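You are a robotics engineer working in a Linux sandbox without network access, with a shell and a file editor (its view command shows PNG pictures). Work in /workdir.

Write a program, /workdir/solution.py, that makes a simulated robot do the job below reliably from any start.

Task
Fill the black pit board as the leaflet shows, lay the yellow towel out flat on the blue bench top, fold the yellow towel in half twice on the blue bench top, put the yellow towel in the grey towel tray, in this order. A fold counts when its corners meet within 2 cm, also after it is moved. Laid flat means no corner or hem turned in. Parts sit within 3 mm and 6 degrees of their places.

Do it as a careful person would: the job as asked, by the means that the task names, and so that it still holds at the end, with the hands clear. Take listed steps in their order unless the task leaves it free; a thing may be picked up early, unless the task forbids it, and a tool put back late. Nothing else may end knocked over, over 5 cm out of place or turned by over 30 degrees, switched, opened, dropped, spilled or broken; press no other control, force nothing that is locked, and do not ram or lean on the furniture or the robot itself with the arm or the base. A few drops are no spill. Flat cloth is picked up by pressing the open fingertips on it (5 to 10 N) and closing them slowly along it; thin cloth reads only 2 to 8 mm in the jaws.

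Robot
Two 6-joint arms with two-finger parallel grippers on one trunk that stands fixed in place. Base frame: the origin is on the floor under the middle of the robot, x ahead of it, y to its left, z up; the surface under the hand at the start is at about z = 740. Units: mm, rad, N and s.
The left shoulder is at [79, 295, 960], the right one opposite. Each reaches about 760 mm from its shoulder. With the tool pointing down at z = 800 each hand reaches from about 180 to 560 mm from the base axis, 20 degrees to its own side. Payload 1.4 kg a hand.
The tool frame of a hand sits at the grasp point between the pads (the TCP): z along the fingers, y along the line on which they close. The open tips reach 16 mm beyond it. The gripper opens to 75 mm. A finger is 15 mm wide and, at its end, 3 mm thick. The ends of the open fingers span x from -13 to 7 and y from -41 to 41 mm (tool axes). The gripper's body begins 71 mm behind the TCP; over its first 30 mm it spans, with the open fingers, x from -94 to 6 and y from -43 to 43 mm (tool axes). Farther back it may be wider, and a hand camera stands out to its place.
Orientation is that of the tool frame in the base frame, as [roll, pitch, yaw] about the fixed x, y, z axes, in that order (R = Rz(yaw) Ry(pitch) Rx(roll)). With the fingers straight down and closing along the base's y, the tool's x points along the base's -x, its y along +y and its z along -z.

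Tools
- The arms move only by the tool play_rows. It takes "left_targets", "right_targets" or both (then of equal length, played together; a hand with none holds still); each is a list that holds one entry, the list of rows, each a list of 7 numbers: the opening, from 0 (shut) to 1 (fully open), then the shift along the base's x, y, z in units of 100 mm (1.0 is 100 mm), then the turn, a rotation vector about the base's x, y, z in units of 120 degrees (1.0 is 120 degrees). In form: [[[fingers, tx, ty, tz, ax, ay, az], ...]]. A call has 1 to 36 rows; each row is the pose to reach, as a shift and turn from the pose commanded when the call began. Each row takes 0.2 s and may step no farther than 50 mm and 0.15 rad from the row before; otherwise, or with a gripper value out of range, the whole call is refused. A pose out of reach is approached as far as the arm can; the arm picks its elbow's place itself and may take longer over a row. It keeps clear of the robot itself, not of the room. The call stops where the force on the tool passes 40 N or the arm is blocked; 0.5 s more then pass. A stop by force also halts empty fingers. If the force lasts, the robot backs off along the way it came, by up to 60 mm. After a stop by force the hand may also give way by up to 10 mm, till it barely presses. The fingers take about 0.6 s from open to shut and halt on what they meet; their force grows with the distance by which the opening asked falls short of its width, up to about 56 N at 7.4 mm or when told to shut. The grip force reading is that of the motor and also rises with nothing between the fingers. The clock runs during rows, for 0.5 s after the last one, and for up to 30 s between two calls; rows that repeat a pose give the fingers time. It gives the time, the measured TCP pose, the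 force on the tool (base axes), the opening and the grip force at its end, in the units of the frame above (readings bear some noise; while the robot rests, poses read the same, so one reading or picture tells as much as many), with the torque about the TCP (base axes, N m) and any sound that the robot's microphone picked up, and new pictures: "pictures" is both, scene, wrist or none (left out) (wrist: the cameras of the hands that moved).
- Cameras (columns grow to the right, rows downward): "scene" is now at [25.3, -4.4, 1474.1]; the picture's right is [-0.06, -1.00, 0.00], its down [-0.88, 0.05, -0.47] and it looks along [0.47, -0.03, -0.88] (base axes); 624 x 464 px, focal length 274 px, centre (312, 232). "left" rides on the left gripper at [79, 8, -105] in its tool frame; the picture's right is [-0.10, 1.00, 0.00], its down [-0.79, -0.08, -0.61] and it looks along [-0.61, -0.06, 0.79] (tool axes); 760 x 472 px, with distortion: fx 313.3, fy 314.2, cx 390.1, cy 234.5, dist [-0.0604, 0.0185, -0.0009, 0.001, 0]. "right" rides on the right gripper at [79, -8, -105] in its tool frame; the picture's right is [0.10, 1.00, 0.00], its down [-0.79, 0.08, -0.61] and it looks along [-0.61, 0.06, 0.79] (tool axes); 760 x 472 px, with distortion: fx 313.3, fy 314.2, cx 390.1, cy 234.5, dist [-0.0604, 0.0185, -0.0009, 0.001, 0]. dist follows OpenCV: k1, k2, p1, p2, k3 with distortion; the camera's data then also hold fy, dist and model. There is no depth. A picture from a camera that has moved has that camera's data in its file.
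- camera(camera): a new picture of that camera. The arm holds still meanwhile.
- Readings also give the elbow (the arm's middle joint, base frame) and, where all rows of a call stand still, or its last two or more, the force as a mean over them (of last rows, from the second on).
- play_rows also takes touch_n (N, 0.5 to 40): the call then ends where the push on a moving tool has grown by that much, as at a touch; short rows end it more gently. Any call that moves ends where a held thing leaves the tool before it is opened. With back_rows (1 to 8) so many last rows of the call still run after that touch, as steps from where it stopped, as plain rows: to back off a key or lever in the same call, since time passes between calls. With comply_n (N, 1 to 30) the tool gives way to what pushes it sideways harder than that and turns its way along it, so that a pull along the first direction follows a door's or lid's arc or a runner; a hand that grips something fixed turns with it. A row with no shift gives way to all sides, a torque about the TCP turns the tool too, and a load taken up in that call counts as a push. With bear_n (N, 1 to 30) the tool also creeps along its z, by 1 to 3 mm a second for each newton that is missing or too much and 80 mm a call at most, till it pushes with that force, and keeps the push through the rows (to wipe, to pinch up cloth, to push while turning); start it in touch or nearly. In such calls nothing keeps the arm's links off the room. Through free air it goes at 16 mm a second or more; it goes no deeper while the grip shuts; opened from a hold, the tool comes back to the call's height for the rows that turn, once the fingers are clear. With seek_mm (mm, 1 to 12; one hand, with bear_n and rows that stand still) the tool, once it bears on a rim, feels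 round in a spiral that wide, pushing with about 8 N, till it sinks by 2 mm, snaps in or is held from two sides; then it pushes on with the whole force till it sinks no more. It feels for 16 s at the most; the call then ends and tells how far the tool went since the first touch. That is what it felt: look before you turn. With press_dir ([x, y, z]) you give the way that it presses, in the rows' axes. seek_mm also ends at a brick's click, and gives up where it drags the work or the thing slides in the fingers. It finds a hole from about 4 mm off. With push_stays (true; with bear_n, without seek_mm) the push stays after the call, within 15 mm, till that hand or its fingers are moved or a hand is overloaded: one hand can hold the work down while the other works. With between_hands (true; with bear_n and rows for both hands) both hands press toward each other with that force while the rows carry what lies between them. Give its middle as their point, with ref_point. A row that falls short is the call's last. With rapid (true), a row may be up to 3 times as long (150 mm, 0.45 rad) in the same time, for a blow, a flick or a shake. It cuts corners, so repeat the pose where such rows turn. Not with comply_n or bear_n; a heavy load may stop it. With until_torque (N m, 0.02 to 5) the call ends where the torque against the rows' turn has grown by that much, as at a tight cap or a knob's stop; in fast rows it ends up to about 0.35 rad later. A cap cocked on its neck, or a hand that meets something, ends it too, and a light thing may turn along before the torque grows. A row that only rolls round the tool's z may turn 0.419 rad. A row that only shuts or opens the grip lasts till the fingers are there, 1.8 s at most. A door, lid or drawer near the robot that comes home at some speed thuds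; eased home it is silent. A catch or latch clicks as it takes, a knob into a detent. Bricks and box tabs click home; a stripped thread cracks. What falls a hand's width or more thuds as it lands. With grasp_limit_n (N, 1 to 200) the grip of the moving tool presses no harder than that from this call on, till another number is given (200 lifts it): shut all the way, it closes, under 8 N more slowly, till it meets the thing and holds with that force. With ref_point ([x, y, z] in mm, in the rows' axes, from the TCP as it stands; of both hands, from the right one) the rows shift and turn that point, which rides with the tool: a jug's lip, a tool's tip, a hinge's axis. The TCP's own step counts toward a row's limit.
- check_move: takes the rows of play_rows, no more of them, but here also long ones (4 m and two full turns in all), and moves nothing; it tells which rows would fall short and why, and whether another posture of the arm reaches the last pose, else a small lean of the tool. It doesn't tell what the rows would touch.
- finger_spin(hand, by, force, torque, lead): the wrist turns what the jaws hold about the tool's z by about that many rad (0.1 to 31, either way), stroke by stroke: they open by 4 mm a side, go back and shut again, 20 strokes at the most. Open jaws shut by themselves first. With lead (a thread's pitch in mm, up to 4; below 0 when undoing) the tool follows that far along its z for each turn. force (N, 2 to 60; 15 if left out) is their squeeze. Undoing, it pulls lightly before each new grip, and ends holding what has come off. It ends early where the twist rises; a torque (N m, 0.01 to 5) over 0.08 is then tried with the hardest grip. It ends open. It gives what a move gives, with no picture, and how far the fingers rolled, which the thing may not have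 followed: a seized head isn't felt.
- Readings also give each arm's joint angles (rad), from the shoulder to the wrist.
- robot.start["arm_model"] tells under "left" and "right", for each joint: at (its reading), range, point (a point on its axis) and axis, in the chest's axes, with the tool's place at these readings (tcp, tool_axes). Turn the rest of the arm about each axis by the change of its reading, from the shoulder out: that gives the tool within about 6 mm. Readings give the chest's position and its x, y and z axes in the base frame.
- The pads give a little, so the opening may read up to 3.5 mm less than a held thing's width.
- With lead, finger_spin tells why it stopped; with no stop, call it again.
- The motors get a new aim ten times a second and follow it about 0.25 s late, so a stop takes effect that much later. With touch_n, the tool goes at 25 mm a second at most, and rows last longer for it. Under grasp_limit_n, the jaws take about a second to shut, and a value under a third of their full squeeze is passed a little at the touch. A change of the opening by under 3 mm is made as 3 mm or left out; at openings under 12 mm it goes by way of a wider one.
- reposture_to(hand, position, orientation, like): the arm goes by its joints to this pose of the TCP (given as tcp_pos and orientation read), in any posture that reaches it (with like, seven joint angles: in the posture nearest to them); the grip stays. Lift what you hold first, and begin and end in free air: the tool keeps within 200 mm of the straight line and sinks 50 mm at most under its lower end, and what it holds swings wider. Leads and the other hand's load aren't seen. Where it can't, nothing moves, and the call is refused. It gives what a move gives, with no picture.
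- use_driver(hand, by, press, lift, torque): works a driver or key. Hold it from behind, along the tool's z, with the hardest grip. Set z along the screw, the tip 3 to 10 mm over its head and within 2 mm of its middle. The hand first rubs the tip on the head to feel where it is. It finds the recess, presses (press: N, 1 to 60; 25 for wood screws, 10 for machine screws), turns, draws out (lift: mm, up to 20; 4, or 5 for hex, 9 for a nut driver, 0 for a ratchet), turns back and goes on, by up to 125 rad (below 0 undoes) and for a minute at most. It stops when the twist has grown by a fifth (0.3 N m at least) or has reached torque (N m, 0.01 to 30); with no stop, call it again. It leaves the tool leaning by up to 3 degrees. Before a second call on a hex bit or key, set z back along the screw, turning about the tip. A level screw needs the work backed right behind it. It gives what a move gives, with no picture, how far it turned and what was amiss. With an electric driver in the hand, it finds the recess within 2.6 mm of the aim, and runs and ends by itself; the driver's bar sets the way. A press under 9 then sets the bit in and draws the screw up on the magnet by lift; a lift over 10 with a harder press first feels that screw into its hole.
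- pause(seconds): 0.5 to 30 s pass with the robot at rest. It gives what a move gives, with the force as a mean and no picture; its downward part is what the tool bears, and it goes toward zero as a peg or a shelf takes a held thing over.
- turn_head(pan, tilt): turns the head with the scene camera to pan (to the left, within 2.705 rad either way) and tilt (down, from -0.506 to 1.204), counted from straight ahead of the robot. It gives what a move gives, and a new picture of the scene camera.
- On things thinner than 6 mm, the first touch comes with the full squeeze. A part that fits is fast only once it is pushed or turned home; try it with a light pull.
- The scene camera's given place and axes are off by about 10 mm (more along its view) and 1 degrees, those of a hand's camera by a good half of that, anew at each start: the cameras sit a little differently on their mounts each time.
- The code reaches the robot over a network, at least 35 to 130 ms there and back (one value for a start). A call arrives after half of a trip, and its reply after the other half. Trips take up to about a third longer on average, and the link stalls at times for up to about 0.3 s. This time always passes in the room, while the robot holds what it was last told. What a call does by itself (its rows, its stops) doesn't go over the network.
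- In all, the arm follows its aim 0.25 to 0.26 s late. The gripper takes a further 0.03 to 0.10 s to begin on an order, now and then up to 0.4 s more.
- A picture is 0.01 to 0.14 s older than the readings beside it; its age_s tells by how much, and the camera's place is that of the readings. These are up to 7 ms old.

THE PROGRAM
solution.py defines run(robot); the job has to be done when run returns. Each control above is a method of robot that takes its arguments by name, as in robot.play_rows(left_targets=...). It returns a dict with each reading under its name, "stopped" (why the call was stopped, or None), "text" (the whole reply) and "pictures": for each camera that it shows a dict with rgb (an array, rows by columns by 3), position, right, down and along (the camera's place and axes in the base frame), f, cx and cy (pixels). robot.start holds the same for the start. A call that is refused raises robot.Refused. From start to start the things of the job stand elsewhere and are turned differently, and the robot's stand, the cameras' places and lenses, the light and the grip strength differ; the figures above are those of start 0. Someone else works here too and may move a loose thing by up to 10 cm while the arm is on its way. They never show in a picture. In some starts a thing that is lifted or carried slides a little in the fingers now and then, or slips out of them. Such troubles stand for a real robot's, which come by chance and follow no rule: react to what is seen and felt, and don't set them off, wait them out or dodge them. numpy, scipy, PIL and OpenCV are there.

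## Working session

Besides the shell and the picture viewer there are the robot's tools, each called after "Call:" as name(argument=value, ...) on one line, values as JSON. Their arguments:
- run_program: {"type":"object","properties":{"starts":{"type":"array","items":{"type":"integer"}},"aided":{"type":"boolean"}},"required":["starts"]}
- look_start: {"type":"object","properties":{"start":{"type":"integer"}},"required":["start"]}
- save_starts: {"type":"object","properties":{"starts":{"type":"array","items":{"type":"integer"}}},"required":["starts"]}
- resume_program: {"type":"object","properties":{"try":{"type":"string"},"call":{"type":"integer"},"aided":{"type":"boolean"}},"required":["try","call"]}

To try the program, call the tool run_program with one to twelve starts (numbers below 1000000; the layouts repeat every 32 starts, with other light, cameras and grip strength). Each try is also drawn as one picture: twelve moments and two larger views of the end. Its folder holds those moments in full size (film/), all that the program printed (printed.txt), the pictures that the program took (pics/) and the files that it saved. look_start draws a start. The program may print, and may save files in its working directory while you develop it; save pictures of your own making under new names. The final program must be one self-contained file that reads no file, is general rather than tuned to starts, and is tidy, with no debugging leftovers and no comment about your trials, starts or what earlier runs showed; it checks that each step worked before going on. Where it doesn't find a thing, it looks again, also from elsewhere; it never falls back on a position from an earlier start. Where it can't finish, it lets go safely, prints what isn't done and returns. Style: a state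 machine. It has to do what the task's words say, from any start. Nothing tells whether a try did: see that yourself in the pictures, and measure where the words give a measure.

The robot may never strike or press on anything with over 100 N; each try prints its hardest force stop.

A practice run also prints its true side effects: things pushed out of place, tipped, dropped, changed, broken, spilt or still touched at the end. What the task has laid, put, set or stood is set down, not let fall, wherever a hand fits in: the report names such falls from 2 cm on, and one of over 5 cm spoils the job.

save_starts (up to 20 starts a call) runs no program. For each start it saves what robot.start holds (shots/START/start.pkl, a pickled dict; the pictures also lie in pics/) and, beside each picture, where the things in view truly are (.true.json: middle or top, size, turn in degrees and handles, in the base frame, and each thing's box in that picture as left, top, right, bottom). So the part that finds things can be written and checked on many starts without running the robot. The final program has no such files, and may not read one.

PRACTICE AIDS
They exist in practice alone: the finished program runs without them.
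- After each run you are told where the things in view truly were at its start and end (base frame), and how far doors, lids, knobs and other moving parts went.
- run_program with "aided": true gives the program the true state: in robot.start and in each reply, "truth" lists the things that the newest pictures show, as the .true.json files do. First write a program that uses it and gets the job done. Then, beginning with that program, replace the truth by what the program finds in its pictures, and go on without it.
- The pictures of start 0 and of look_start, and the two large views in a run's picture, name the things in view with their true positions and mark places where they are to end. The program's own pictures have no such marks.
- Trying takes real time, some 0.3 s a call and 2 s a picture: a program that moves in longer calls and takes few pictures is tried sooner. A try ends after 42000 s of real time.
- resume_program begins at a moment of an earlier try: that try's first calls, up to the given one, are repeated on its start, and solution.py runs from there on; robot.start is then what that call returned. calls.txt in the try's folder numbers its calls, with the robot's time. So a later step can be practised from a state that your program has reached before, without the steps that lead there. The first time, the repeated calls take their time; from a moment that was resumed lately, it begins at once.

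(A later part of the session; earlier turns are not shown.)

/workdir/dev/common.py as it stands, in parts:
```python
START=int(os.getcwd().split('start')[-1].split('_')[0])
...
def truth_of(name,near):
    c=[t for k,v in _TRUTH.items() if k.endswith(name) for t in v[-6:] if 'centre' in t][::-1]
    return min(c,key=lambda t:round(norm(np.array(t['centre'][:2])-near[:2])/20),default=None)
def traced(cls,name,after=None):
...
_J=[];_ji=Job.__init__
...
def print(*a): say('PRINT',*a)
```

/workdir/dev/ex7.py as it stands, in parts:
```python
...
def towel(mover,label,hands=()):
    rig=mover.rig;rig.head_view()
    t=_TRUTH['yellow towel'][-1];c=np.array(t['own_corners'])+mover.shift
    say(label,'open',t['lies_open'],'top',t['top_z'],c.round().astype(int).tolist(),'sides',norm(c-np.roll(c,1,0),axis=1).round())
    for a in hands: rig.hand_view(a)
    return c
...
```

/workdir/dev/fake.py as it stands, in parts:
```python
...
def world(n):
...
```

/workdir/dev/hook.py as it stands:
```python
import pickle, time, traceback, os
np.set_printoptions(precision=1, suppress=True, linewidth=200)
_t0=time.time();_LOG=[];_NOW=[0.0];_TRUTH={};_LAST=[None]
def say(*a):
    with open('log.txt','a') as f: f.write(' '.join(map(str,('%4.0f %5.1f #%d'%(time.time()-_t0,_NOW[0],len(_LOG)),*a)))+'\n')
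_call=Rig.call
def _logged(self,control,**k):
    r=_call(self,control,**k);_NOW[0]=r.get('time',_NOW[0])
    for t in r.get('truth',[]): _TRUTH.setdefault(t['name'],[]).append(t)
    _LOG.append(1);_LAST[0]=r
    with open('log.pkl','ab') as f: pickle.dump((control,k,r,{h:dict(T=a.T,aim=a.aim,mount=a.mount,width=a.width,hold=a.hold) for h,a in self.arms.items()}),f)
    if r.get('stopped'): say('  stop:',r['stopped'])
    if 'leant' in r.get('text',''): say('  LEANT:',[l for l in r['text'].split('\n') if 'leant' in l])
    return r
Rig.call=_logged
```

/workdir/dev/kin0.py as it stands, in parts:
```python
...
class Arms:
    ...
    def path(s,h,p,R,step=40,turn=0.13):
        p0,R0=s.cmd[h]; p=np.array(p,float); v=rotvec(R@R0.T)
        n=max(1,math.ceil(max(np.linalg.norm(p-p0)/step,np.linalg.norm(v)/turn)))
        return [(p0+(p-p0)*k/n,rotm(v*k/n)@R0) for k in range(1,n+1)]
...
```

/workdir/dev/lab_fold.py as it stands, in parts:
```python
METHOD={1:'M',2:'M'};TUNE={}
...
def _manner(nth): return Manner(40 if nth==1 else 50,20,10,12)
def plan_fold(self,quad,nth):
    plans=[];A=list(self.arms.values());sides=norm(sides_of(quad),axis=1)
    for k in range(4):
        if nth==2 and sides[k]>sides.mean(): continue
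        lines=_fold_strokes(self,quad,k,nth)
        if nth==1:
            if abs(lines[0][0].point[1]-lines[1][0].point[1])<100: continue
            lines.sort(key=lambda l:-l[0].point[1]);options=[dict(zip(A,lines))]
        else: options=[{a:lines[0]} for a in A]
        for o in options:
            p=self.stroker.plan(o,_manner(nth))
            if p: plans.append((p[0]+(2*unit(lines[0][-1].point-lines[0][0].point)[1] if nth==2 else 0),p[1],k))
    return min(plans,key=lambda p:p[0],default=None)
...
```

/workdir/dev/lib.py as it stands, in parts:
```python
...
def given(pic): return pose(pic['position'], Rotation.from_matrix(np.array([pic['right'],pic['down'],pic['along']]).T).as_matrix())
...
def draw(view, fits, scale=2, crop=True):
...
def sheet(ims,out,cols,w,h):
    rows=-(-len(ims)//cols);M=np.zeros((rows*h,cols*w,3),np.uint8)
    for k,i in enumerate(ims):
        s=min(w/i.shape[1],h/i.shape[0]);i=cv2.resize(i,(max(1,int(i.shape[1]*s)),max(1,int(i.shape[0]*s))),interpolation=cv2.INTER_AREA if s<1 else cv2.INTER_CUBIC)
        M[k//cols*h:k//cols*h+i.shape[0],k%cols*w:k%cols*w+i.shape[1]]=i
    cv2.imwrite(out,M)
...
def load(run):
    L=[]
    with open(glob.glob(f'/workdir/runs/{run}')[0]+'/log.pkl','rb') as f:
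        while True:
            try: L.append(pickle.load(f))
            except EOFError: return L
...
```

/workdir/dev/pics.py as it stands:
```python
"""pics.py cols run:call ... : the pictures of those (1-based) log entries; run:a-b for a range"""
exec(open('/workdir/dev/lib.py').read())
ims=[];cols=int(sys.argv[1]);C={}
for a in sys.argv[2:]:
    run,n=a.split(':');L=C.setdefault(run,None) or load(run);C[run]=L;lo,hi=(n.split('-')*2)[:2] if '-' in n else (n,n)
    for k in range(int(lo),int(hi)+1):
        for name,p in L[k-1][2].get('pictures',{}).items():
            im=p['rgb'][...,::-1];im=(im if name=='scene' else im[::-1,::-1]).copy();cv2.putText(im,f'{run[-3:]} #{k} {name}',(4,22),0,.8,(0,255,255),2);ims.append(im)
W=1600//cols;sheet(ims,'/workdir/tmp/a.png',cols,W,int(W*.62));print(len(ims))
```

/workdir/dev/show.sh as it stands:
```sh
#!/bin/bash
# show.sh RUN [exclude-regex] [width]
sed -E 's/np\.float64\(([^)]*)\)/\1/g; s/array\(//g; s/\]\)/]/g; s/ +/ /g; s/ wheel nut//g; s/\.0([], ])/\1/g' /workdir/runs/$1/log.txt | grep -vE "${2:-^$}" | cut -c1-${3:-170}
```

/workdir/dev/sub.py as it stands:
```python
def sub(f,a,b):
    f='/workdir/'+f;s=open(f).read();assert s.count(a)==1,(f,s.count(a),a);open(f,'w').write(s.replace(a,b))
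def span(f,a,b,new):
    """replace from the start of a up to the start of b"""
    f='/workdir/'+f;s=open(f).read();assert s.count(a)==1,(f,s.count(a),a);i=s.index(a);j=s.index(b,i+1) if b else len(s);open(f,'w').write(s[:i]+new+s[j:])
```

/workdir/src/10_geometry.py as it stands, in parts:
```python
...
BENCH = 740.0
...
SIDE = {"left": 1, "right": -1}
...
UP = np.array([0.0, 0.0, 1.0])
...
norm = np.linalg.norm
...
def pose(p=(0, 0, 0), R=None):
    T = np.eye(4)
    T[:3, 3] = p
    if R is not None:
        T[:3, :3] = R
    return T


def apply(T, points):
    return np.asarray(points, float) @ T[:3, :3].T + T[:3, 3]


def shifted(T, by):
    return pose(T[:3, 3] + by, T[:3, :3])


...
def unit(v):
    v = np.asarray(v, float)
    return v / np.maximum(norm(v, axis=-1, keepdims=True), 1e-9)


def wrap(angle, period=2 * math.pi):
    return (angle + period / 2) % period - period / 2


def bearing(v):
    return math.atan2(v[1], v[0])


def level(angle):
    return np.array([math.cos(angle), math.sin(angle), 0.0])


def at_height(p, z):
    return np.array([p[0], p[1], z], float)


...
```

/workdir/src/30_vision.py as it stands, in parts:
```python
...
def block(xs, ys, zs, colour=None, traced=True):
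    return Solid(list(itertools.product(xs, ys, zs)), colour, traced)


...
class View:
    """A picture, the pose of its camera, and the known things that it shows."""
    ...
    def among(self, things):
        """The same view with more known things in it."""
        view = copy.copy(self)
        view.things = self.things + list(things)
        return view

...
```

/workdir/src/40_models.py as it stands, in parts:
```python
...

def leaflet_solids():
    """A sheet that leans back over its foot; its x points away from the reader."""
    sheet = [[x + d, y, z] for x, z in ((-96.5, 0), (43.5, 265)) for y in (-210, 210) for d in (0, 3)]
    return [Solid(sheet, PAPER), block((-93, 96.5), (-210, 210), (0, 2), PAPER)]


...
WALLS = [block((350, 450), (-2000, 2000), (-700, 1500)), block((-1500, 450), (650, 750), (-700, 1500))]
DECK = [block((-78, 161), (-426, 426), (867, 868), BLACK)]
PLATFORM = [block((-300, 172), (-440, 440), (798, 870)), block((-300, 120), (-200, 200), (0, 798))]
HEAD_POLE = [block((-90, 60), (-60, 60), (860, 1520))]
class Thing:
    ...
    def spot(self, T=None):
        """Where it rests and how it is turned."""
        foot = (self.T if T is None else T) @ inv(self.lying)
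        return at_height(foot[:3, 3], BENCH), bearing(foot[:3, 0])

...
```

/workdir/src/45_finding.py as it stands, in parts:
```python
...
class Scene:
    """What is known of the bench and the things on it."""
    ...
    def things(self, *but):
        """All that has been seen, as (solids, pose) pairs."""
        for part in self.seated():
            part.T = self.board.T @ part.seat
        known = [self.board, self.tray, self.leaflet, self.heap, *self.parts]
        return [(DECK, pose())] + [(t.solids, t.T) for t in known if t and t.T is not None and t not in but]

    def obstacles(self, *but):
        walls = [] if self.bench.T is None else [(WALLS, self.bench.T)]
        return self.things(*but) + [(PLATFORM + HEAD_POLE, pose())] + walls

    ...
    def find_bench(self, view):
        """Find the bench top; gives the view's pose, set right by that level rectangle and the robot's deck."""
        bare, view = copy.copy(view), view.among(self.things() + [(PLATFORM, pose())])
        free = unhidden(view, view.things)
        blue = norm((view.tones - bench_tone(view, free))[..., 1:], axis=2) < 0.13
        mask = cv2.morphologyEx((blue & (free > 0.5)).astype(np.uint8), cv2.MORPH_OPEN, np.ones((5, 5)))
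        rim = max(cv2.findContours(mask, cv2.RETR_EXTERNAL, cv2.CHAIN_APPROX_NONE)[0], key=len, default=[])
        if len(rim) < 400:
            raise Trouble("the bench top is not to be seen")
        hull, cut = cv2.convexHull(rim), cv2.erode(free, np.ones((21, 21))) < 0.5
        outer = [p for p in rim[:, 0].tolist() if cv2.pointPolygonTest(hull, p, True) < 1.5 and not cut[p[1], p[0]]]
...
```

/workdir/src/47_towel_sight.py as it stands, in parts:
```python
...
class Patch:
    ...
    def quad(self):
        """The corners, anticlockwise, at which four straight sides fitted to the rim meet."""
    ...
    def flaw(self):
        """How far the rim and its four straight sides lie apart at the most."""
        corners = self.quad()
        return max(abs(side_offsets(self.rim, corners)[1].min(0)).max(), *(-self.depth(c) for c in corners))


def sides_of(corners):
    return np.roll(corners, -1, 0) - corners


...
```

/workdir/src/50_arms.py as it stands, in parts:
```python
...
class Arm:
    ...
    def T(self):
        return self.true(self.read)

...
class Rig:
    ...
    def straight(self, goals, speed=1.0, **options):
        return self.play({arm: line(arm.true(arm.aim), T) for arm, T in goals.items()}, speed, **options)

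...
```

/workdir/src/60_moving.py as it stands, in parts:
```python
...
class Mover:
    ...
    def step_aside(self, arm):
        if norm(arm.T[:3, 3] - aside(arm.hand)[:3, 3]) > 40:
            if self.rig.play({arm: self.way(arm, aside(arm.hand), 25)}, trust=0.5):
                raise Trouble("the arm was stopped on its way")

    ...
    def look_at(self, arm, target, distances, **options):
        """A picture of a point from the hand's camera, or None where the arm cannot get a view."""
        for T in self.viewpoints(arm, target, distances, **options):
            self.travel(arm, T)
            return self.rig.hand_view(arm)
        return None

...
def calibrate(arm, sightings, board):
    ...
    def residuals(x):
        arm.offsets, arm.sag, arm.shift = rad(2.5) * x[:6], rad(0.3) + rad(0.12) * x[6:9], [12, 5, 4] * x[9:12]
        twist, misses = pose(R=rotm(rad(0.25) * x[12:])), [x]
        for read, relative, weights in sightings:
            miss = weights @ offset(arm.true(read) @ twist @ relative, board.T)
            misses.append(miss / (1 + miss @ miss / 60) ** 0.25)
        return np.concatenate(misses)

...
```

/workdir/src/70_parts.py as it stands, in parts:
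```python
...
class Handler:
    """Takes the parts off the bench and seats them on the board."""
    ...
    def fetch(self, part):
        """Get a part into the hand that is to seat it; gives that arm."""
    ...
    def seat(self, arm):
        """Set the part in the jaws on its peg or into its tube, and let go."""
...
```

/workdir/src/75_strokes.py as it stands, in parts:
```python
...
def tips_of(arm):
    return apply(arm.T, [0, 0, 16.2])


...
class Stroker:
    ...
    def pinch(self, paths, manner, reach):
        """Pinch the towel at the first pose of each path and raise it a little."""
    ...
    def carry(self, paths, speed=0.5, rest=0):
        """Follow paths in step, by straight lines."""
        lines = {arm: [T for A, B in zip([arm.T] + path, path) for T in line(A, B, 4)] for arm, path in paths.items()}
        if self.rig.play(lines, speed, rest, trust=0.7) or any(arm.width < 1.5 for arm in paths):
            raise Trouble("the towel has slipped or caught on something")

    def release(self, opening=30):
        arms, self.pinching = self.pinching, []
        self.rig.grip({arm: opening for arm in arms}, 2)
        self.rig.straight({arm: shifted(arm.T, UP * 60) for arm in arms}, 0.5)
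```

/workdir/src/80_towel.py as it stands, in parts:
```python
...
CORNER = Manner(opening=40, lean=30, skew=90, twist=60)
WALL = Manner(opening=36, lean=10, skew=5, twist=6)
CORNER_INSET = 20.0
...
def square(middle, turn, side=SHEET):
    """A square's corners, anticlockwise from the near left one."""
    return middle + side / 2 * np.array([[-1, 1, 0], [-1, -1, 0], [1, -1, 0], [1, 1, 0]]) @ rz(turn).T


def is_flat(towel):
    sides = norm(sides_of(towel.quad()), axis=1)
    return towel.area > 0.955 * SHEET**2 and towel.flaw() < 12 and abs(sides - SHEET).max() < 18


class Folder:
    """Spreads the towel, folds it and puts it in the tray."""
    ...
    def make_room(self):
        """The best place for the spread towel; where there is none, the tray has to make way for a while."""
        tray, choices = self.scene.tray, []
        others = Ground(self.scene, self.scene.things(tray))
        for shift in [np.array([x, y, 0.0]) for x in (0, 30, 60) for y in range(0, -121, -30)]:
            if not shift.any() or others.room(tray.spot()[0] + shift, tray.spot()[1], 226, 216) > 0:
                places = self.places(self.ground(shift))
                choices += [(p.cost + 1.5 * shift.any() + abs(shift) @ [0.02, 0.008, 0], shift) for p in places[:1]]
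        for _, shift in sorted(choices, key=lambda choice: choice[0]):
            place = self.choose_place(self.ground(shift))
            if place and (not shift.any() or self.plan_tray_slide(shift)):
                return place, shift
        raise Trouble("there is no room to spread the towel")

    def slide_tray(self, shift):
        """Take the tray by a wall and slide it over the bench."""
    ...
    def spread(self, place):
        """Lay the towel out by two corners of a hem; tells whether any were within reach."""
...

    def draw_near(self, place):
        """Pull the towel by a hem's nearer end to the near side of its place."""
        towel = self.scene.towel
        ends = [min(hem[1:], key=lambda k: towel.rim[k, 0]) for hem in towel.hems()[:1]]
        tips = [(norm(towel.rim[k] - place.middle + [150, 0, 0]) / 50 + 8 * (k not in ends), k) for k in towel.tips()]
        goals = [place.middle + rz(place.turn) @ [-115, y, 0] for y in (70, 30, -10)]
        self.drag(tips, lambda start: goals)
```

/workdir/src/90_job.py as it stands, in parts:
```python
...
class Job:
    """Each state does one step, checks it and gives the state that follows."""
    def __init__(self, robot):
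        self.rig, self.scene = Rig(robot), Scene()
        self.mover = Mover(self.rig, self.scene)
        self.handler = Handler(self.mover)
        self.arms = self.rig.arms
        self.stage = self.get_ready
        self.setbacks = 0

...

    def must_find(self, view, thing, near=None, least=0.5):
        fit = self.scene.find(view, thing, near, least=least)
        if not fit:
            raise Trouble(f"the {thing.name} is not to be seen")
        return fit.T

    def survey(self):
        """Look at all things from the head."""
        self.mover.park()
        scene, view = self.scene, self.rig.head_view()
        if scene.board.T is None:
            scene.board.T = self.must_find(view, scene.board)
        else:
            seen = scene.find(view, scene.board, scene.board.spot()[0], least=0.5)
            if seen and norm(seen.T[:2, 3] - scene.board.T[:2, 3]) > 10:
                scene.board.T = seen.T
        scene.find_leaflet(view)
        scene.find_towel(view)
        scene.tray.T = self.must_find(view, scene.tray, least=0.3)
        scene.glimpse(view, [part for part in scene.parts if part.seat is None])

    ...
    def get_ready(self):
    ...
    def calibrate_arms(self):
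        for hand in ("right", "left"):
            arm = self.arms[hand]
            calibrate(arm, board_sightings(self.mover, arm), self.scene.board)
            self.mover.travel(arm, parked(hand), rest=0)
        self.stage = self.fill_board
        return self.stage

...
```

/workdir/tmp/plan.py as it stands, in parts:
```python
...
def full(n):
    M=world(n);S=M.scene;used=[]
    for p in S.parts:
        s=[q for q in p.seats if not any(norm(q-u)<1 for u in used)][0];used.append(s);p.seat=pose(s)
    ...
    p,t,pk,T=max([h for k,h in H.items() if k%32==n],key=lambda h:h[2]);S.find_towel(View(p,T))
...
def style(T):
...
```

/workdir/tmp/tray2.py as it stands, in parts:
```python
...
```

```bash
cd /workdir; cat > tmp/deck.py <<'E'
exec(open('/workdir/dev/lib.py').read())
ims=[];_F=Fit
class Fit(_F):
    def __init__(s,views,solids,*a,**k):
        _F.__init__(s,views,solids,*a,**k)
        if solids is DECK: ims.append(draw(views[0],[s],2,False)[620:])
for name,p,tr in pickle.load(open('tmp/heads.pkl','rb')):
    if name in('132','t20','t29'): S=Scene();v=View(p,given(p));v.T=S.find_bench(v)
sheet(ims,'tmp/a.png',1,1248,308)
E
python tmp/deck.py
```

```text
(no output)
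```

View /workdir/tmp/a.png

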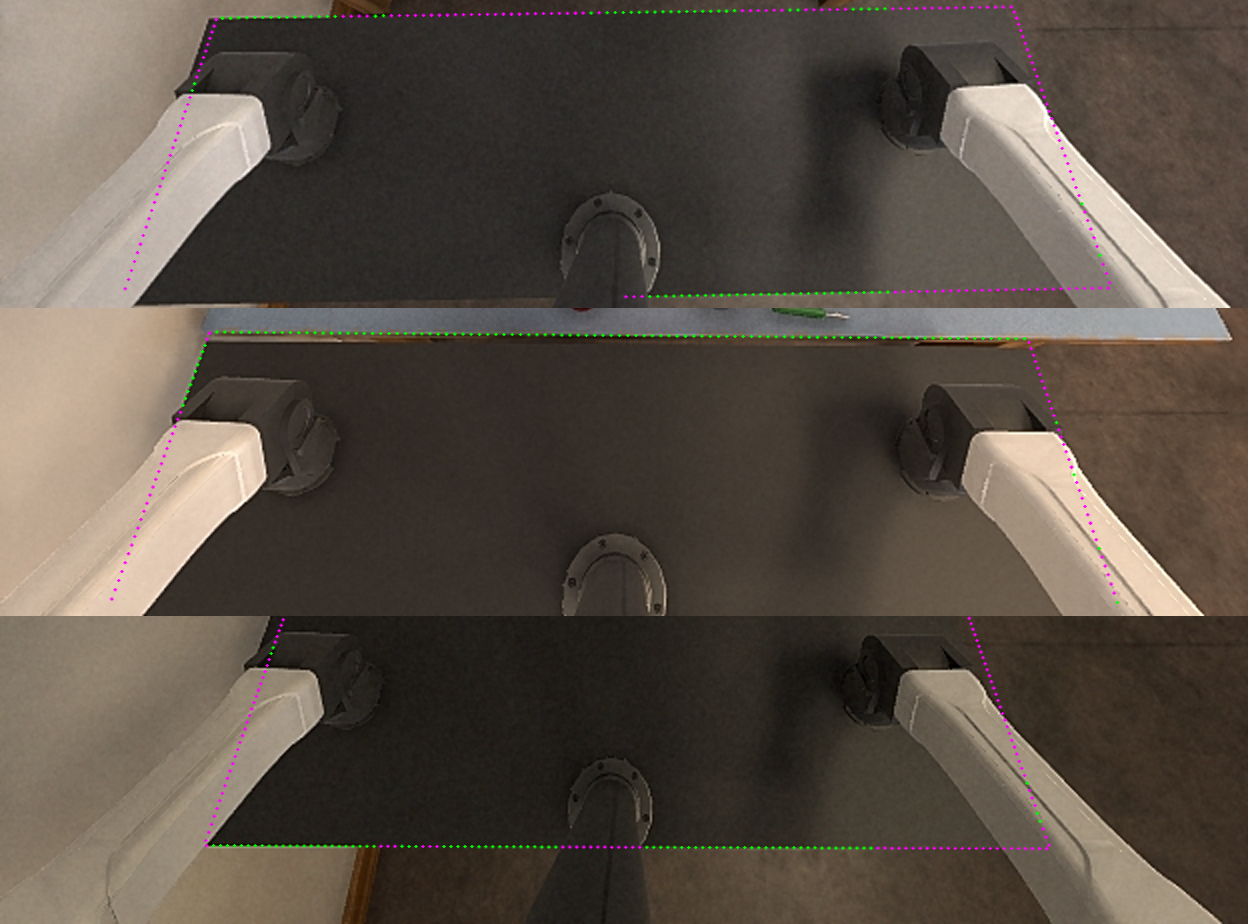

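```bash
cd /workdir; python - <<'E'
exec(open('dev/sub.py').read())
sub('src/40_models.py','''PLATFORM = [''','''SHOULDERS = [block((-200, 95), (side * 230, side * 520), (869, 960)) for side in (1, -1)]
PLATFORM = [''')
sub('src/45_finding.py','bare, view = copy.copy(view), view.among','bare, view = view.among([(SHOULDERS, pose())]), view.among')
sub('src/60_moving.py','[12, 5, 4] * x[9:12]','[12, 9, 4] * x[9:12]')
sub('src/80_towel.py','1.5 * shift.any()','2.5 * shift.any()')
span('src/80_towel.py','    def draw_near(',None,open('src/80_towel.py').read().split('    def draw_near(')[1].join(['    def draw_near(',''])+'''
    def plan_stowing(self, quad, nose, tray_shift):
        """The plan for drawing the folded towel by its last crease over the tray's wall and into its middle."""
        middle, tray = quad.mean(0), self.scene.tray
        outward = bearing(np.cross(sides_of(quad)[nose], UP))
        start = (quad[nose] + quad[(nose + 1) % 4]) / 2 - 30 * level(outward) + UP * 12
        goal, plans = tray.spot()[0] + tray_shift, []
        for entry in bearing(goal - middle) + np.radians([0, -20, 20, -40, 40, -60]):
            swing, heading = wrap(entry - outward), outward + math.pi / 2
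            stops = [Stop(start, heading), Stop(start + 25 * level(outward) + UP * 70, heading)]
            outside = goal - 130 * level(entry) + UP * 115
            stops += [Stop(at_height((stops[1].point + outside) / 2, BENCH + 110), heading + swing / 2)]
            drawing = ((-130, 115), (-40, 105), (20, 75), (50, 40), (55, 24))
            stops += [Stop(goal + s * level(entry) + UP * z, heading + swing) for s, z in drawing]
            askew = abs(wrap(entry - tray.spot()[1], math.pi / 2)) + abs(swing) + abs(entry - bearing(goal - middle))
            for arm in self.arms.values():
                plan = self.stroker.plan({arm: stops}, NOSE, (tray,) if tray_shift.any() else ())
                plans += [(plan[0] + askew, plan[1])] if plan else []
        return min(plans, key=lambda plan: plan[0], default=None)

    def stow(self, paths):
        self.stroker.pinch(paths, NOSE, 120)
        self.stroker.carry({arm: path[1:] for arm, path in paths.items()}, 0.4)
        self.stroker.release(45)
''')
sub('src/80_towel.py','WALL = Manner','NOSE = Manner(opening=72, lean=15, skew=10, twist=25)\nWALL = Manner')
sub('src/90_job.py','self.handler = Handler(self.mover)','self.handler, self.folder = Handler(self.mover), Folder(self.mover)')
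sub('src/90_job.py','least=0.3)','least=0.5)')
E
python tmp/tray2.py
cat > dev/towel_log.py <<'E'
def corners_now():
    t=_TRUTH['yellow towel'][-1];return np.array(t['own_corners'])+_J[0].frame,t
def towel_note(label):
    J=_J[0];P=J.scene.towel;q=P.quad();m='%s area %.3f sides %s flaw %.0f'%(label,P.area/SHEET**2,norm(sides_of(q),axis=1).round().astype(int),P.flaw())
    if _TRUTH:
        c,t=corners_now();m+=' | open %.2f top %d %s'%(t['lies_open'],t['top_z']-740,(c-[0,0,740]).round().astype(int).tolist())
    say(m)
def sty(T):
    h=bearing(np.cross(T[:3,1],UP));return round(math.degrees(h)),round(math.degrees(math.asin(T[:3,2]@level(h))))
traced(Stroker,'displacement',lambda S,r,a,p,reach:(a.hand[0],r[0][:2],round(float(r[1]),2)))
traced(Stroker,'pinch',lambda S,r,paths,m,reach:[(a.hand[0],P[0][:2,3].round(),sty(P[0]),sty(P[-1]),a.width) for a,P in paths.items()])
traced(Stroker,'carry',lambda S,r,paths,*a,**k:[(a.hand[0],(a.T[:3,3]-P[-1][:3,3]).round(),a.width) for a,P in paths.items()])
traced(Folder,'slide_tray',lambda F,r,s:s);traced(Folder,'draw_near')
E
cat > dev/ex10.py <<'E'
def run(robot):
  try:
    J=Job(robot);F=J.folder;S=J.scene;V=START//32;K=F.stroker
    METHOD[1],METHOD[2]=['MM','CC','XX','MC','CM','XC','MX','CC','MM','CX','MC','XM'][V%12]
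    J.get_ready();J.calibrate_arms()
    J.frame=(S.board.spot()[0]-truth_of('pit board',S.board.spot()[0])['centre'])*[1,1,0];say('METHOD',METHOD,J.frame)
    for p in list(S.parts):
        if p.T is not None and -150<p.middle()[1]<215: J.handler.seat(J.handler.fetch(p))
    def look(label): J.survey();towel_note(label);return S.towel
    def attempt(f):
        try: return f()
        except Trouble as e:
            say('TROUBLE',e)
            if K.pinching:
                J.rig.straight({a:shifted(a.T,UP*(BENCH+30-tips_of(a)[2])) for a in K.pinching},.5);K.release()
    def fold(nth):
        q=S.towel.quad();cost,paths,k=F.plan_fold(q,nth);n=unit(q[k-1]-q[k]);u=unit(q[(k+1)%4]-q[k]);c0=corners_now()[0]
        K.pinch(paths,_manner(nth),200);K.carry({a:P[1:] for a,P in paths.items()},.4);K.release(24 if nth==1 else 30)
        look('fold%d'%nth);c=corners_now()[0];lead=np.argsort(c0@n);B=np.array([n,u,UP]).T
        if nth==1:
            pairs=[sorted(p,key=lambda i:c0[i]@n) for p in np.argsort(c0@u).reshape(2,2)];d=[(c[a]-c[b])@B for a,b in pairs];gap_=max(norm(d,axis=1))
            say('MISS1',METHOD[1],n[:2].round(),'%.0f'%gap_,np.round(d).astype(int).tolist(),'moved',np.round([(c[b]-c0[b])@n for a,b in pairs]))
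        else:
            gap_=cdist(c,c).max();say('MISS2',METHOD[2],n[:2].round(),'%.0f'%gap_,((c[lead]-at_height(c.mean(0),BENCH))@B).round().astype(int).tolist(),'was',((c0[lead]-at_height(c0.mean(0),BENCH))@B).round().astype(int).tolist())
        return gap_,n*(1 if METHOD[nth]=='M' else -1)
    for rounds in range(2):
        for k in range(5):
            if is_flat(look('look')): break
            place,shift=F.make_room();say('place',place.middle[:2],round(place.turn,1))
            if shift.any(): attempt(lambda:F.slide_tray(shift));continue
            attempt(lambda:F.spread(place) or F.draw_near(place))
        else: return
        r=attempt(lambda:fold(1))
        if r and r[0]<45: break
    else: return
    r=attempt(lambda:fold(2))
    if r:
        J.mover.look_at(J.arms['left'],corners_now()[0].mean(0),(200,260));J.mover.step_aside(J.arms['left'])
        q=S.towel.quad();nose=(np.cross(sides_of(q),UP)@r[1]).argmax();plan=F.plan_stowing(q,nose,np.zeros(3));say('stow',plan and plan[0])
        attempt(lambda:F.stow(plan[1]));look('tray');c=corners_now()[0];say('MISS3 %.0f'%cdist(c,c).max(),(S.towel.middle-S.tray.spot()[0]).round())
        J.mover.look_at(J.arms['right'],c.mean(0),(220,280))
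  except Exception: say(traceback.format_exc())
E
dev/build.sh dev/hook.py dev/common.py dev/lab_fold.py dev/towel_log.py dev/ex10.py
python - <<'E'
exec(open('/workdir/dev/fake.py').read())
print([(p.name[:5],p.middle()[:2].round()) for p in world(1).scene.parts if p.T is not None])
sys.argv=['','MM'];__name__='x';exec(open('/workdir/tmp/plan.py').read())
M=full(1);F=Folder(M);q=np.array([[465,188,740.],[465,-108,740],[613,-108,740],[613,188,740]])
for m in 'MCX':
    METHOD[2]=m;p=F.plan_fold(q,2);print(m,p and (p[0],p[2],[(a.hand,style(P[0]),style(P[-1])) for a,P in p[1].items()]))
t=time.time();p=F.plan_stowing(square(np.array([400,-30,740.]),0,150),1,np.zeros(3));print(time.time()-t,p[0],[(a.hand,[style(T) for T in P]) for a,P in p[1].items()])
E
```

```text
rt0 [[-6.0, 1.0], [-5.0, -1.0]] [-14.   1.  -5.] -0.0 60.0 [542.48  29.6 ] []
t17 [[-7.0, -1.0], [-6.0, -1.0]] [-12.  -2.   1.] 0.0 60.0 [ 541.71 -120.58] [[548.0, -120.0, 740.0]]
t29 [[-9.0, 1.0], [-8.0, 0.0]] [ 0. -7. -1.] -0.0 60.0 [ 539.33 -120.65] []
rt7 [[-4.0, 1.0], [-5.0, -0.0]] [-16.   6.   1.] -0.0 60.0 [542.45  28.95] [[548.0, 30.0, 740.0]]
209 [[-6.0, 1.0], [-6.0, -0.0]] [-9.  2. -3.] 0.0 60.0 [ 541.27 -120.9 ] [[548.0, -120.0, 740.0]]
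[('red w', array([366., 477.])), ('red w', array([472., 564.])), ('blue ', array([356., 359.])), ('blue ', array([420., 636.])), ('socke', array([389., 247.])), ('valve', array([347., -69.])), ('paint', array([ 355., -227.])), ('press', array([ 425., -207.]))]
M (np.float64(-1.4801901376900632), 3, [('left', (0, 35), (0, 52))])
C (np.float64(-1.7185369033871907), 3, [('left', (0, 25), (0, 52))])
X (np.float64(0.31179691004590415), 3, [('left', (-80, 15), (-80, 52))])Traceback (most recent call last):
  File "<stdin>", line 7, in <module>
TypeError: 'NoneType' object is not subscriptable
```

```bash
cd /workdir; python - <<'E'
exec(open('dev/sub.py').read())
sub('src/40_models.py','''def leaflet_solids():''','''def tray_walls():
    along_y = [block((side * 109, side * 113), (-108, 108), (0, 25)) for side in (1, -1)]
    return along_y + [block((-113, 113), (side * 104, side * 108), (0, 25)) for side in (1, -1)]


def leaflet_solids():''')
sub('src/40_models.py','DECK = [','TRAY_WALLS = tray_walls()\nDECK = [')
sub('src/45_finding.py','''        return self.things(*but) + [(PLATFORM + HEAD_POLE, pose())] + walls''','''        things = [(TRAY_WALLS if solids is self.tray.solids else solids, T) for solids, T in self.things(*but)]
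        return things + [(PLATFORM + HEAD_POLE, pose())] + walls''')
sub('dev/lab_fold.py',"if nth==2 else 0)","if nth==2 else unit(lines[0][-1].point-lines[0][0].point)[0])")
E
python - <<'E'
exec(open('/workdir/dev/fake.py').read())
sys.argv=['','MM'];__name__='x';exec(open('/workdir/tmp/plan.py').read())
M=full(1);F=Folder(M);q=np.array([[317,188,740.],[317,-108,740],[465,-108,740],[465,188,740]])
for m in 'MCX':
    METHOD[1]=METHOD[2]=m
    for p in F.plan_fold(square(np.array([465,40,740.]),0),1),F.plan_fold(q,2): print(m,p and (round(p[0],1),p[2],[(a.hand,style(P[0]),style(P[-1])) for a,P in p[1].items()]))
for x in 400,540:
  t=time.time();p=F.plan_stowing(square(np.array([x,-30,740.]),0,150),1,np.zeros(3));print(time.time()-t,p[0],[(a.hand,[style(T) for T in P]) for a,P in p[1].items()])
E
dev/build.sh dev/hook.py dev/common.py dev/lab_fold.py dev/towel_log.py dev/ex10.py
```

```text
M (np.float64(0.1), 2, [('left', (-90, 15), (-90, 35)), ('right', (90, 15), (90, 15))])
M (np.float64(-1.8), 3, [('left', (0, 15), (0, 25))])
C (np.float64(1.6), 0, [('left', (-90, 15), (-90, 0)), ('right', (90, 15), (90, 25))])
C (np.float64(-1.8), 3, [('left', (0, 15), (0, 15))])
X (np.float64(0.1), 2, [('left', (0, 35), (0, 35)), ('right', (0, 35), (0, 35))])
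X (np.float64(-1.8), 3, [('left', (-90, 15), (-90, 15))])
0.7176237106323242 0.8653183720629715 [('right', [(0, 15), (0, 15), (-1, 15), (-2, 35), (-2, 35), (-2, 35), (-2, 35), (-2, 35)])]
0.43334174156188965 1.3975273805582407 [('right', [(0, 25), (0, 25), (4, 25), (7, 35), (7, 35), (7, 35), (7, 35), (7, 35)])]
```

Call:
run_program(starts=[1,33,65], aided=true)

```text
start 1: the program ran to its end; ended at 315 s after 165 calls; force stops 0; side effects: none; picture: runs/016_start1/film.png
truly, at the start (base frame, mm): black pit board middle [580.0, 337.0, 763.0], turned -154.0 degrees; red wheel nut middle [366.0, 477.0, 750.0], turned 8.0 degrees; red wheel nut middle [472.0, 564.0, 750.0], turned -87.0 degrees; blue wheel nut middle [356.0, 359.0, 750.0], turned 19.0 degrees; blue wheel nut middle [420.0, 636.0, 750.0], turned 39.0 degrees; wheel nut socket middle [389.0, 247.0, 761.0], turned 28.0 degrees; orange paint marker middle [355.0, -227.0, 747.0], turned 2.0 degrees; green valve tool middle [347.0, -69.0, 746.0], turned 160.0 degrees; tyre pressure tester middle [425.0, -207.0, 747.0], turned -9.0 degrees; yellow towel middle [589.0, -4.0, 759.0], its own corners [[558.0, 65.0, 743.0], [474.0, -20.0, 743.0], [722.0, -113.0, 743.0], [623.0, 96.0, 744.0]], 38% lying open; tray top [567.0, -243.0, 744.0], turned -89.0 degrees; grey towel tray middle [567.0, -243.0, 752.0], turned -89.0 degrees
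truly, at the end (base frame, mm): black pit board middle [580.0, 337.0, 763.0], turned -154.0 degrees; red wheel nut middle [366.0, 477.0, 750.0], turned 8.0 degrees; red wheel nut middle [472.0, 564.0, 750.0], turned -87.0 degrees; blue wheel nut middle [356.0, 359.0, 750.0], turned 19.0 degrees; blue wheel nut middle [420.0, 636.0, 750.0], turned 39.0 degrees; wheel nut socket middle [389.0, 247.0, 761.0], turned 28.0 degrees; orange paint marker middle [355.0, -227.0, 747.0], turned 2.0 degrees; green valve tool middle [599.0, 299.0, 800.0], turned 87.0 degrees; tyre pressure tester middle [425.0, -207.0, 747.0], turned -9.0 degrees; yellow towel middle [557.0, -253.0, 757.0], its own corners [[654.0, -223.0, 762.0], [636.0, -195.0, 752.0], [632.0, -195.0, 747.0], [642.0, -217.0, 747.0]], 28% lying open; blue bench top top [648.0, 80.0, 740.0], turned -90.0 degrees; tray top [567.0, -243.0, 744.0], turned -89.0 degrees; grey towel tray middle [567.0, -243.0, 752.0], turned -89.0 degrees

start 33: the program ran to its end; ended at 172 s after 119 calls; force stops 0; side effects: pk valve is still touched; picture: runs/016_start33/film.png
truly, at the start (base frame, mm): black pit board middle [580.0, 337.0, 763.0], turned -154.0 degrees; red wheel nut middle [366.0, 477.0, 750.0], turned 8.0 degrees; red wheel nut middle [472.0, 564.0, 750.0], turned -87.0 degrees; blue wheel nut middle [356.0, 359.0, 750.0], turned 19.0 degrees; blue wheel nut middle [420.0, 636.0, 750.0], turned 39.0 degrees; wheel nut socket middle [389.0, 247.0, 761.0], turned 28.0 degrees; orange paint marker middle [355.0, -227.0, 747.0], turned 2.0 degrees; green valve tool middle [347.0, -69.0, 746.0], turned 160.0 degrees; tyre pressure tester middle [425.0, -207.0, 747.0], turned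 -9.0 degrees; yellow towel middle [589.0, -4.0, 759.0], its own corners [[558.0, 65.0, 743.0], [474.0, -20.0, 743.0], [722.0, -113.0, 743.0], [623.0, 95.0, 744.0]], 38% lying open; blue bench top top [648.0, 80.0, 740.0], turned -90.0 degrees; tray top [567.0, -243.0, 744.0], turned -89.0 degrees; grey towel tray middle [567.0, -243.0, 752.0], turned -89.0 degrees
truly, at the end (base frame, mm): black pit board middle [580.0, 337.0, 763.0], turned -154.0 degrees; red wheel nut middle [366.0, 477.0, 750.0], turned 8.0 degrees; blue wheel nut middle [356.0, 359.0, 750.0], turned 19.0 degrees; wheel nut socket middle [389.0, 247.0, 761.0], turned 28.0 degrees; orange paint marker middle [355.0, -227.0, 747.0], turned 2.0 degrees; green valve tool middle [596.0, 300.0, 822.0], turned 71.0 degrees; tyre pressure tester middle [425.0, -207.0, 747.0], turned -9.0 degrees; yellow towel middle [589.0, -4.0, 759.0], its own corners [[558.0, 65.0, 743.0], [474.0, -20.0, 743.0], [722.0, -113.0, 743.0], [623.0, 95.0, 744.0]], 38% lying open; blue bench top top [648.0, 80.0, 740.0], turned -90.0 degrees; tray top [567.0, -243.0, 744.0], turned -89.0 degrees; leaflet middle [851.0, 330.0, 873.0], turned -88.0 degrees; grey towel tray middle [567.0, -243.0, 752.0], turned -89.0 degrees

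start 65: the program ran to its end; ended at 285 s after 148 calls; force stops 0; side effects: none; picture: runs/016_start65/film.png
truly, at the start (base frame, mm): black pit board middle [580.0, 337.0, 763.0], turned -154.0 degrees; red wheel nut middle [366.0, 477.0, 750.0], turned 8.0 degrees; red wheel nut middle [472.0, 564.0, 750.0], turned -87.0 degrees; blue wheel nut middle [356.0, 359.0, 750.0], turned 19.0 degrees; blue wheel nut middle [420.0, 636.0, 750.0], turned 39.0 degrees; wheel nut socket middle [389.0, 247.0, 761.0], turned 28.0 degrees; orange paint marker middle [355.0, -227.0, 747.0], turned 2.0 degrees; green valve tool middle [347.0, -69.0, 746.0], turned 160.0 degrees; tyre pressure tester middle [425.0, -207.0, 747.0], turned -9.0 degrees; yellow towel middle [589.0, -4.0, 759.0], its own corners [[558.0, 65.0, 743.0], [474.0, -20.0, 743.0], [722.0, -113.0, 743.0], [623.0, 96.0, 744.0]], 38% lying open; blue bench top top [648.0, 80.0, 740.0], turned -90.0 degrees; tray top [567.0, -243.0, 744.0], turned -89.0 degrees; grey towel tray middle [567.0, -243.0, 752.0], turned -89.0 degrees
truly, at the end (base frame, mm): black pit board middle [580.0, 337.0, 763.0], turned -154.0 degrees; red wheel nut middle [366.0, 477.0, 750.0], turned 8.0 degrees; red wheel nut middle [472.0, 564.0, 750.0], turned -87.0 degrees; blue wheel nut middle [420.0, 636.0, 750.0], turned 39.0 degrees; wheel nut socket middle [389.0, 247.0, 761.0], turned 28.0 degrees; orange paint marker middle [355.0, -227.0, 747.0], turned 2.0 degrees; green valve tool middle [599.0, 299.0, 800.0], turned 117.0 degrees; tyre pressure tester middle [425.0, -207.0, 747.0], turned -9.0 degrees; yellow towel middle [471.0, 64.0, 746.0], its own corners [[574.0, 75.0, 743.0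], [357.0, 199.0, 743.0], [341.0, -79.0, 743.0], [631.0, -62.0, 747.0]], 80% lying open; blue bench top top [648.0, 80.0, 740.0], turned -90.0 degrees; tray top [567.0, -243.0, 744.0], turned -89.0 degrees; grey towel tray middle [567.0, -243.0, 752.0], turned -89.0 degrees; leaflet middle [851.0, 331.0, 873.0], turned -87.0 degrees
```

```bash
cd /workdir; dev/show.sh 016_start1 'sight_seat|lower|calib|get_ready' 200 | cut -d' ' -f3- | tail -n +5; echo; dev/show.sh 016_start33 'calib|get_ready' 150| cut -d' ' -f3- | grep -v '^\^' | sed -n '5,16p;$p'; echo; dev/show.sh 016_start65 'sight_seat|lower|calib|get_ready|carry' 200 | cut -d' ' -f3- | tail -n +6
```

```text
93.8 #68 seat ('valve tool', ([-0.4, 0.5, 46. ], 0, [580, 337, 763], -154.0), 0.93, [('val', 0.68)]
97.6 #70 look area 0.372 sides [265 178 140 163] flaw 22 | open 0.38 top 57 [[559, 65, 3], [475, -20, 3], [723, -113, 3], [624, 96, 4]]
97.6 #70 place [455. 40.] 0.0
104.8 #72 displacement ('r', [-0., -0.], 0.03)
115.6 #77 pinch TROUBLE a hand has missed the towel
115.6 #77 draw_near TROUBLE a hand has missed the towel
115.6 #77 TROUBLE a hand has missed the towel
122.7 #82 look area 0.410 sides [260 181 161 174] flaw 23 | open 0.41 top 53 [[545, 61, 3], [473, -32, 3], [726, -112, 3], [623, 96, 5]]
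122.7 #82 place [455. 40.] 0.0
129.8 #84 displacement ('r', [-0., -0.], 0.02)
140.7 #89 pinch TROUBLE a hand has missed the towel
140.7 #89 draw_near TROUBLE a hand has missed the towel
140.7 #89 TROUBLE a hand has missed the towel
141.3 #90 stop: stopped in row 1 (right hand): the held thing left the tool; the commanded pose is now the measured one
147.8 #94 look area 0.418 sides [256 187 173 168] flaw 20 | open 0.42 top 53 [[538, 63, 3], [471, -40, 3], [728, -111, 3], [623, 96, 5]]
147.8 #94 place [455. 40.] 0.0
155.5 #96 displacement ('r', [-0., -0.], 0.03)
166.6 #101 pinch [('r', [491., -49.], (-15, 25), (-15, 25), 4.0)]
170 #102 carry [('r', [1., 1., 8.], 4.0)]
172.6 #104 draw_near 
176.8 #106 look area 0.602 sides [304 120 295 312] flaw 32 | open 0.61 top 47 [[528, 111, 8], [335, 151, 3], [458, -107, 3], [693, 63, 4]]
176.8 #106 place [455. 40.] 0.0
187.9 #109 displacement ('l', [-2.5, -0. ], 0.02)
187.9 #110 displacement ('r', [-2.5, -0. ], 0.01)
194.9 #115 pinch [('l', [354., 139.], (-28, 25), (-54, 42), 3.4), ('r', [464., -85.], (70, 25), (44, 42), 4.8)]
199.9 #116 carry [('l', [-7., -3., -2.], 3.1), ('r', [-2., 5., 2.], 2.8)]
205.8 #117 carry [('l', [5., 0., 4.], 3.0), ('r', [5., 2., 5.], 2.5)]
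212.2 #121 look area 0.970 sides [291 296 294 285] flaw 7 | open 0.98 top 8 [[603, 196, 6], [310, 188, 5], [314, -101, 4], [607, -101, 4]]
#125 displacement ('l', [5. , 2.5], 0.01)
#126 displacement ('r', [-0., -0.], 0.01)
#131 pinch [('l', [461., 144.], (-88, 15), (-88, 25), 3.5), ('r', [464., -54.], (90, 15), (90, 15), 3.6)]
#132 carry [('l', [-1., -1., 3.], 3.4), ('r', [-1., 0., 4.], 3.5)]
#136 fold1 area 0.490 sides [147 300 143 293] flaw 9 | open 0.49 top 29 [[466, 196, 13], [463, 187, 3], [466, -102, 3], [473, -100, 9]]
#136 MISS1 M [-1. 0.] 14 [[-7, 2, 6], [-3, 9, 10]] moved [-152. -153.]
#138 displacement ('l', [ 2.5, -5. ], 0.02)
#143 pinch [('l', [407., 47.], (1, 15), (1, 25), 6.7)]
#144 carry [('l', [2., 3., 5.], 6.7)]
#148 fold2 area 0.284 sides [154 176 152 156] flaw 11 | open 0.29 top 37 [[500, 32, 15], [480, 48, 3], [485, 41, 3], [501, -6, 3]]
#148 MISS2 M [ 0. -1.] 58 [[-3, -9, 15], [-19, 11, 3], [35, -8, 3], [-12, 6, 3]] was [[-151, -6, 13], [-142, -3, 3], [145, 1, 9], [147, 8, 3]]
#151 stow 1.10059528380324
#153 displacement ('r', [ 5. , -2.5], 0.02)
#158 pinch [('r', [429., -84.], (-18, 15), (-6, 35), 8.2)]
#159 carry [('r', [4., 1., 9.], 8.2)]
#163 tray area 0.312 sides [165 172 168 163] flaw 20 | open 0.28 top 40 [[655, -223, 22], [637, -195, 12], [633, -195, 7], [643, -217, 7]]
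#163 MISS3 39 [ 7. -18. 0.]

79.5 #59 sight_seat (True, 'l w12.2 hold [25.1 0. 52.2] tilt -30.1', [ 0.2, 44. , 85.9])
80.7 #61 sight_seat (True, 'l w12.2 hold [25.1 0. 52.2] tilt -30.1', [ 0.2, 41.4, 61.5])
81.6 #63 sight_seat (True, 'l w12.2 hold [25.1 0. 52.2] tilt -30.1', [ 0.2, 41.4, 57.4])
83.7 #65 lower (30.5, [-2.7, 2. , 7.9])
86.8 #68 sight_seat (True, 'l w12.2 hold [25.1 0. 52.2] tilt -30.1', [-1.1, 39.8, 85.1])
87.9 #70 sight_seat (True, 'l w12.2 hold [25.1 0. 52.2] tilt -30.1', [-1.3, 43.8, 68.1])
89 #72 sight_seat (True, 'l w12.2 hold [25.1 0. 52.2] tilt -30.1', [ 1.4, 42.4, 54.6])
89.9 #74 sight_seat (True, 'l w12.2 hold [25.1 0. 52.2] tilt -30.1', [ 1.3, 42.4, 51.7])
90.9 #76 sight_seat (True, 'l w12.2 hold [25.1 0. 52.2] tilt -30.1', [-1.3, 43.2, 52.6])
91.8 #78 sight_seat (True, 'l w12.2 hold [25.1 0. 52.2] tilt -30.1', [ 0.7, 42.2, 50.5])
93 #79 lower (29.7, [ 1.3, -0.3, 5.7])
114.2 #85 lower (28.4, [-3.6, 0.5, 7.4])


102.8 #79 seat ('valve tool', ([-0.4, 0.5, 46. ], 0, [580, 337, 763], -154.0), 0.95, [('val', 0.77)]
106.5 #81 look area 0.349 sides [263 177 126 158] flaw 27 | open 0.38 top 57 [[558, 65, 3], [474, -20, 3], [722, -113, 3], [623, 96, 4]]
106.5 #81 place [465. 40.] 0.0
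113.9 #83 displacement ('l', [-5. , -2.5], 0.05)
125 #88 pinch TROUBLE a hand has missed the towel
125 #88 draw_near TROUBLE a hand has missed the towel
125 #88 TROUBLE a hand has missed the towel
132.3 #93 look area 0.365 sides [235 173 157 164] flaw 21 | open 0.39 top 53 [[551, 56, 3], [482, -45, 3], [723, -113, 3], [622, 97, 4]]
132.3 #93 place [465. 40.] 0.0
140 #95 displacement ('l', [-5. , -2.5], 0.02)
150.9 #100 pinch [('l', [502., -52.], (-17, 35), (-17, 35), 4.0)]
157.1 #103 draw_near 
160.6 #105 look area 0.572 sides [291 194 205 264] flaw 34 | open 0.60 top 47 [[529, 119, 4], [337, 107, 3], [464, -110, 3], [680, 80, 4]]
160.6 #105 place [465. 40.] 0.0
171.6 #108 displacement ('l', [-0. , -7.5], 0.05)
171.6 #109 displacement ('r', [-0. , -2.5], 0.02)
187.2 #114 pinch [('l', [359., 105.], (-35, 25), (-53, 42), 7.5), ('r', [470., -86.], (76, 25), (46, 42), 4.4)]
#120 look area 0.732 sides [312 219 234 257] flaw 18 | open 0.76 top 39 [[552, 105, 3], [365, 199, 3], [325, -71, 6], [619, -28, 6]]
#120 place [465. 40.] 0.0
#124 displacement ('l', [ 5., -0.], 0.02)
#125 displacement ('r', [-2.5, -0. ], 0.01)
#130 pinch TROUBLE a hand has missed the towel
#130 TROUBLE a hand has missed the towel
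#135 look area 0.779 sides [302 212 279 263] flaw 16 | open 0.80 top 30 [[564, 89, 3], [355, 199, 3], [333, -74, 3], [624, -48, 7]]
#135 place [465. 40.] 0.0
#139 displacement ('l', [ 2.5, -0. ], 0.02)
#140 displacement ('r', [-2.5, -0. ], 0.01)
#145 pinch TROUBLE a hand has missed the towel
#145 TROUBLE a hand has missed the towel
```

```bash
cd /workdir; tail -n 12 runs/016_start33/log.txt | cut -c1-150 | grep -v sight; cat > dev/pinches.py <<'E'
exec(open('/workdir/dev/lib.py').read())
for run in sys.argv[1:]:
    L=load(run)
    for k,(c,a,r,st) in enumerate(L):
        if 'bear_n' in a and 'seek_mm' not in a and 'bear_n' not in L[k+1][1]:
            for h in SIDE:
                if h+'_targets' in a:
                    z=lambda j:round(float(apply(L[j][3][h]['T'],[6.5,0,16.2])[2]-740),1);T=st[h]['T']
                    print(run[-3:],k+1,h[0],'z',[z(j) for j in range(k-3,k+2)],'F',[L[j][2][h+'_ft_force'][2] for j in range(k-2,k+1)],'w',[L[j][2][h+'_gripper_width'] for j in range(k-1,k+2)],'t %.1f %.1f'%(L[k-1][2]['time']-L[k-2][2]['time'],r['time']-L[k-1][2]['time']),'roll %.1f'%np.degrees(T[2,1]))
E
python dev/pinches.py 016_start1 016_start65; python dev/pics.py 3 016_start1:72 016_start1:84 016_start65:108-109 016_start65:120 016_start65:124-125 016_start65:139-140
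```

```text
 613 172.0 #119 seat TROUBLE the valve tool did not go home
 613 172.0 #119 Traceback (most recent call last):
  File "solution.py", line 2324, in run
    if p.T is not None and -150<p.middle()[1]<215: J.handler.seat(J.handler.fetch(p))
                                                   ~~~~~~~~~~~~~~^^^^^^^^^^^^^^^^^^^^
  File "solution.py", line 2235, in g
    try: r=f(self,*a,**k)
           ~^^^^^^^^^^^^^
  File "solution.py", line 1743, in seat
    raise Trouble(f"the {part.name} did not go home")
<run_path>.Trouble: the valve tool did not go home

rt1 76 r z [23.5, 15.1, 8.2, 5.0, 11.4] F [0.3, 2.1, 6.8] w [39.8, 0.8, 0.6] t 1.6 6.2 roll 1.4
rt1 88 r z [22.8, 13.8, 8.7, 1.4, 10.2] F [-0.4, 2.2, 5.8] w [39.6, 0.6, 0.4] t 1.6 6.2 roll 1.8
rt1 100 r z [22.6, 13.2, 2.5, 1.0, 10.2] F [0.7, 2.0, 7.0] w [40.4, 4.1, 4.0] t 1.6 6.6 roll 1.8
rt1 114 l z [21.0, 14.6, 3.6, 3.3, 27.7] F [0.2, 3.9, 5.5] w [40.1, 3.4, 3.4] t 1.6 2.3 roll -0.4
rt1 114 r z [22.7, 14.8, 3.4, 2.2, 18.1] F [0.6, 1.9, 4.3] w [40.0, 4.8, 4.8] t 1.6 2.3 roll -0.7
rt1 130 l z [24.3, 14.3, 3.4, 3.1, 22.7] F [0.1, 2.4, 5.1] w [40.0, 3.5, 3.5] t 1.6 2.2 roll 0.4
rt1 130 r z [21.9, 12.5, 2.7, 2.3, 19.0] F [0.3, 3.2, 5.1] w [39.5, 3.6, 3.6] t 1.6 2.2 roll -0.1
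rt1 142 l z [27.2, 17.4, 6.5, 5.7, 24.6] F [0.2, 3.3, 4.9] w [50.3, 6.8, 6.7] t 1.6 2.3 roll -0.6
rt1 157 r z [32.4, 22.1, 12.3, 12.5, 30.6] F [-1.1, 2.0, 6.4] w [71.9, 8.3, 8.2] t 1.6 2.0 roll 0.9
t65 87 l z [22.9, 16.5, 11.4, 4.3, 10.6] F [1.0, 2.6, 4.9] w [40.0, 0.0, 0.0] t 1.6 6.6 roll -0.8
t65 99 l z [25.6, 16.7, 12.9, 3.2, 7.0] F [2.2, 2.6, 5.5] w [40.0, 4.0, 4.0] t 1.6 6.2 roll -1.0
t65 113 l z [22.3, 13.4, 4.3, 5.4, 27.8] F [0.6, 5.2, 6.4] w [40.0, 7.7, 7.5] t 1.6 10.8 roll -0.5
t65 113 r z [20.5, 13.8, 2.7, 1.6, 16.1] F [0.3, 3.4, 6.2] w [39.8, 4.6, 4.4] t 1.6 10.8 roll -1.2
t65 129 l z [23.7, 13.8, 4.8, 2.5, 6.4] F [-0.6, 1.3, 5.0] w [39.8, 1.1, 0.9] t 1.6 10.6 roll -0.4
t65 129 r z [20.1, 14.2, 3.2, 2.1, 22.2] F [-0.2, 2.0, 6.0] w [40.3, 4.0, 2.6] t 1.6 10.6 roll 2.7
t65 144 l z [25.1, 13.5, 4.6, 2.6, 6.1] F [1.0, 1.5, 5.5] w [39.8, 0.0, 0.0] t 1.6 10.6 roll 0.2
t65 144 r z [21.1, 14.5, 3.3, 2.4, 21.6] F [0.1, 2.4, 6.0] w [39.6, 3.1, 2.6] t 1.6 10.6 roll 2.0
9
```

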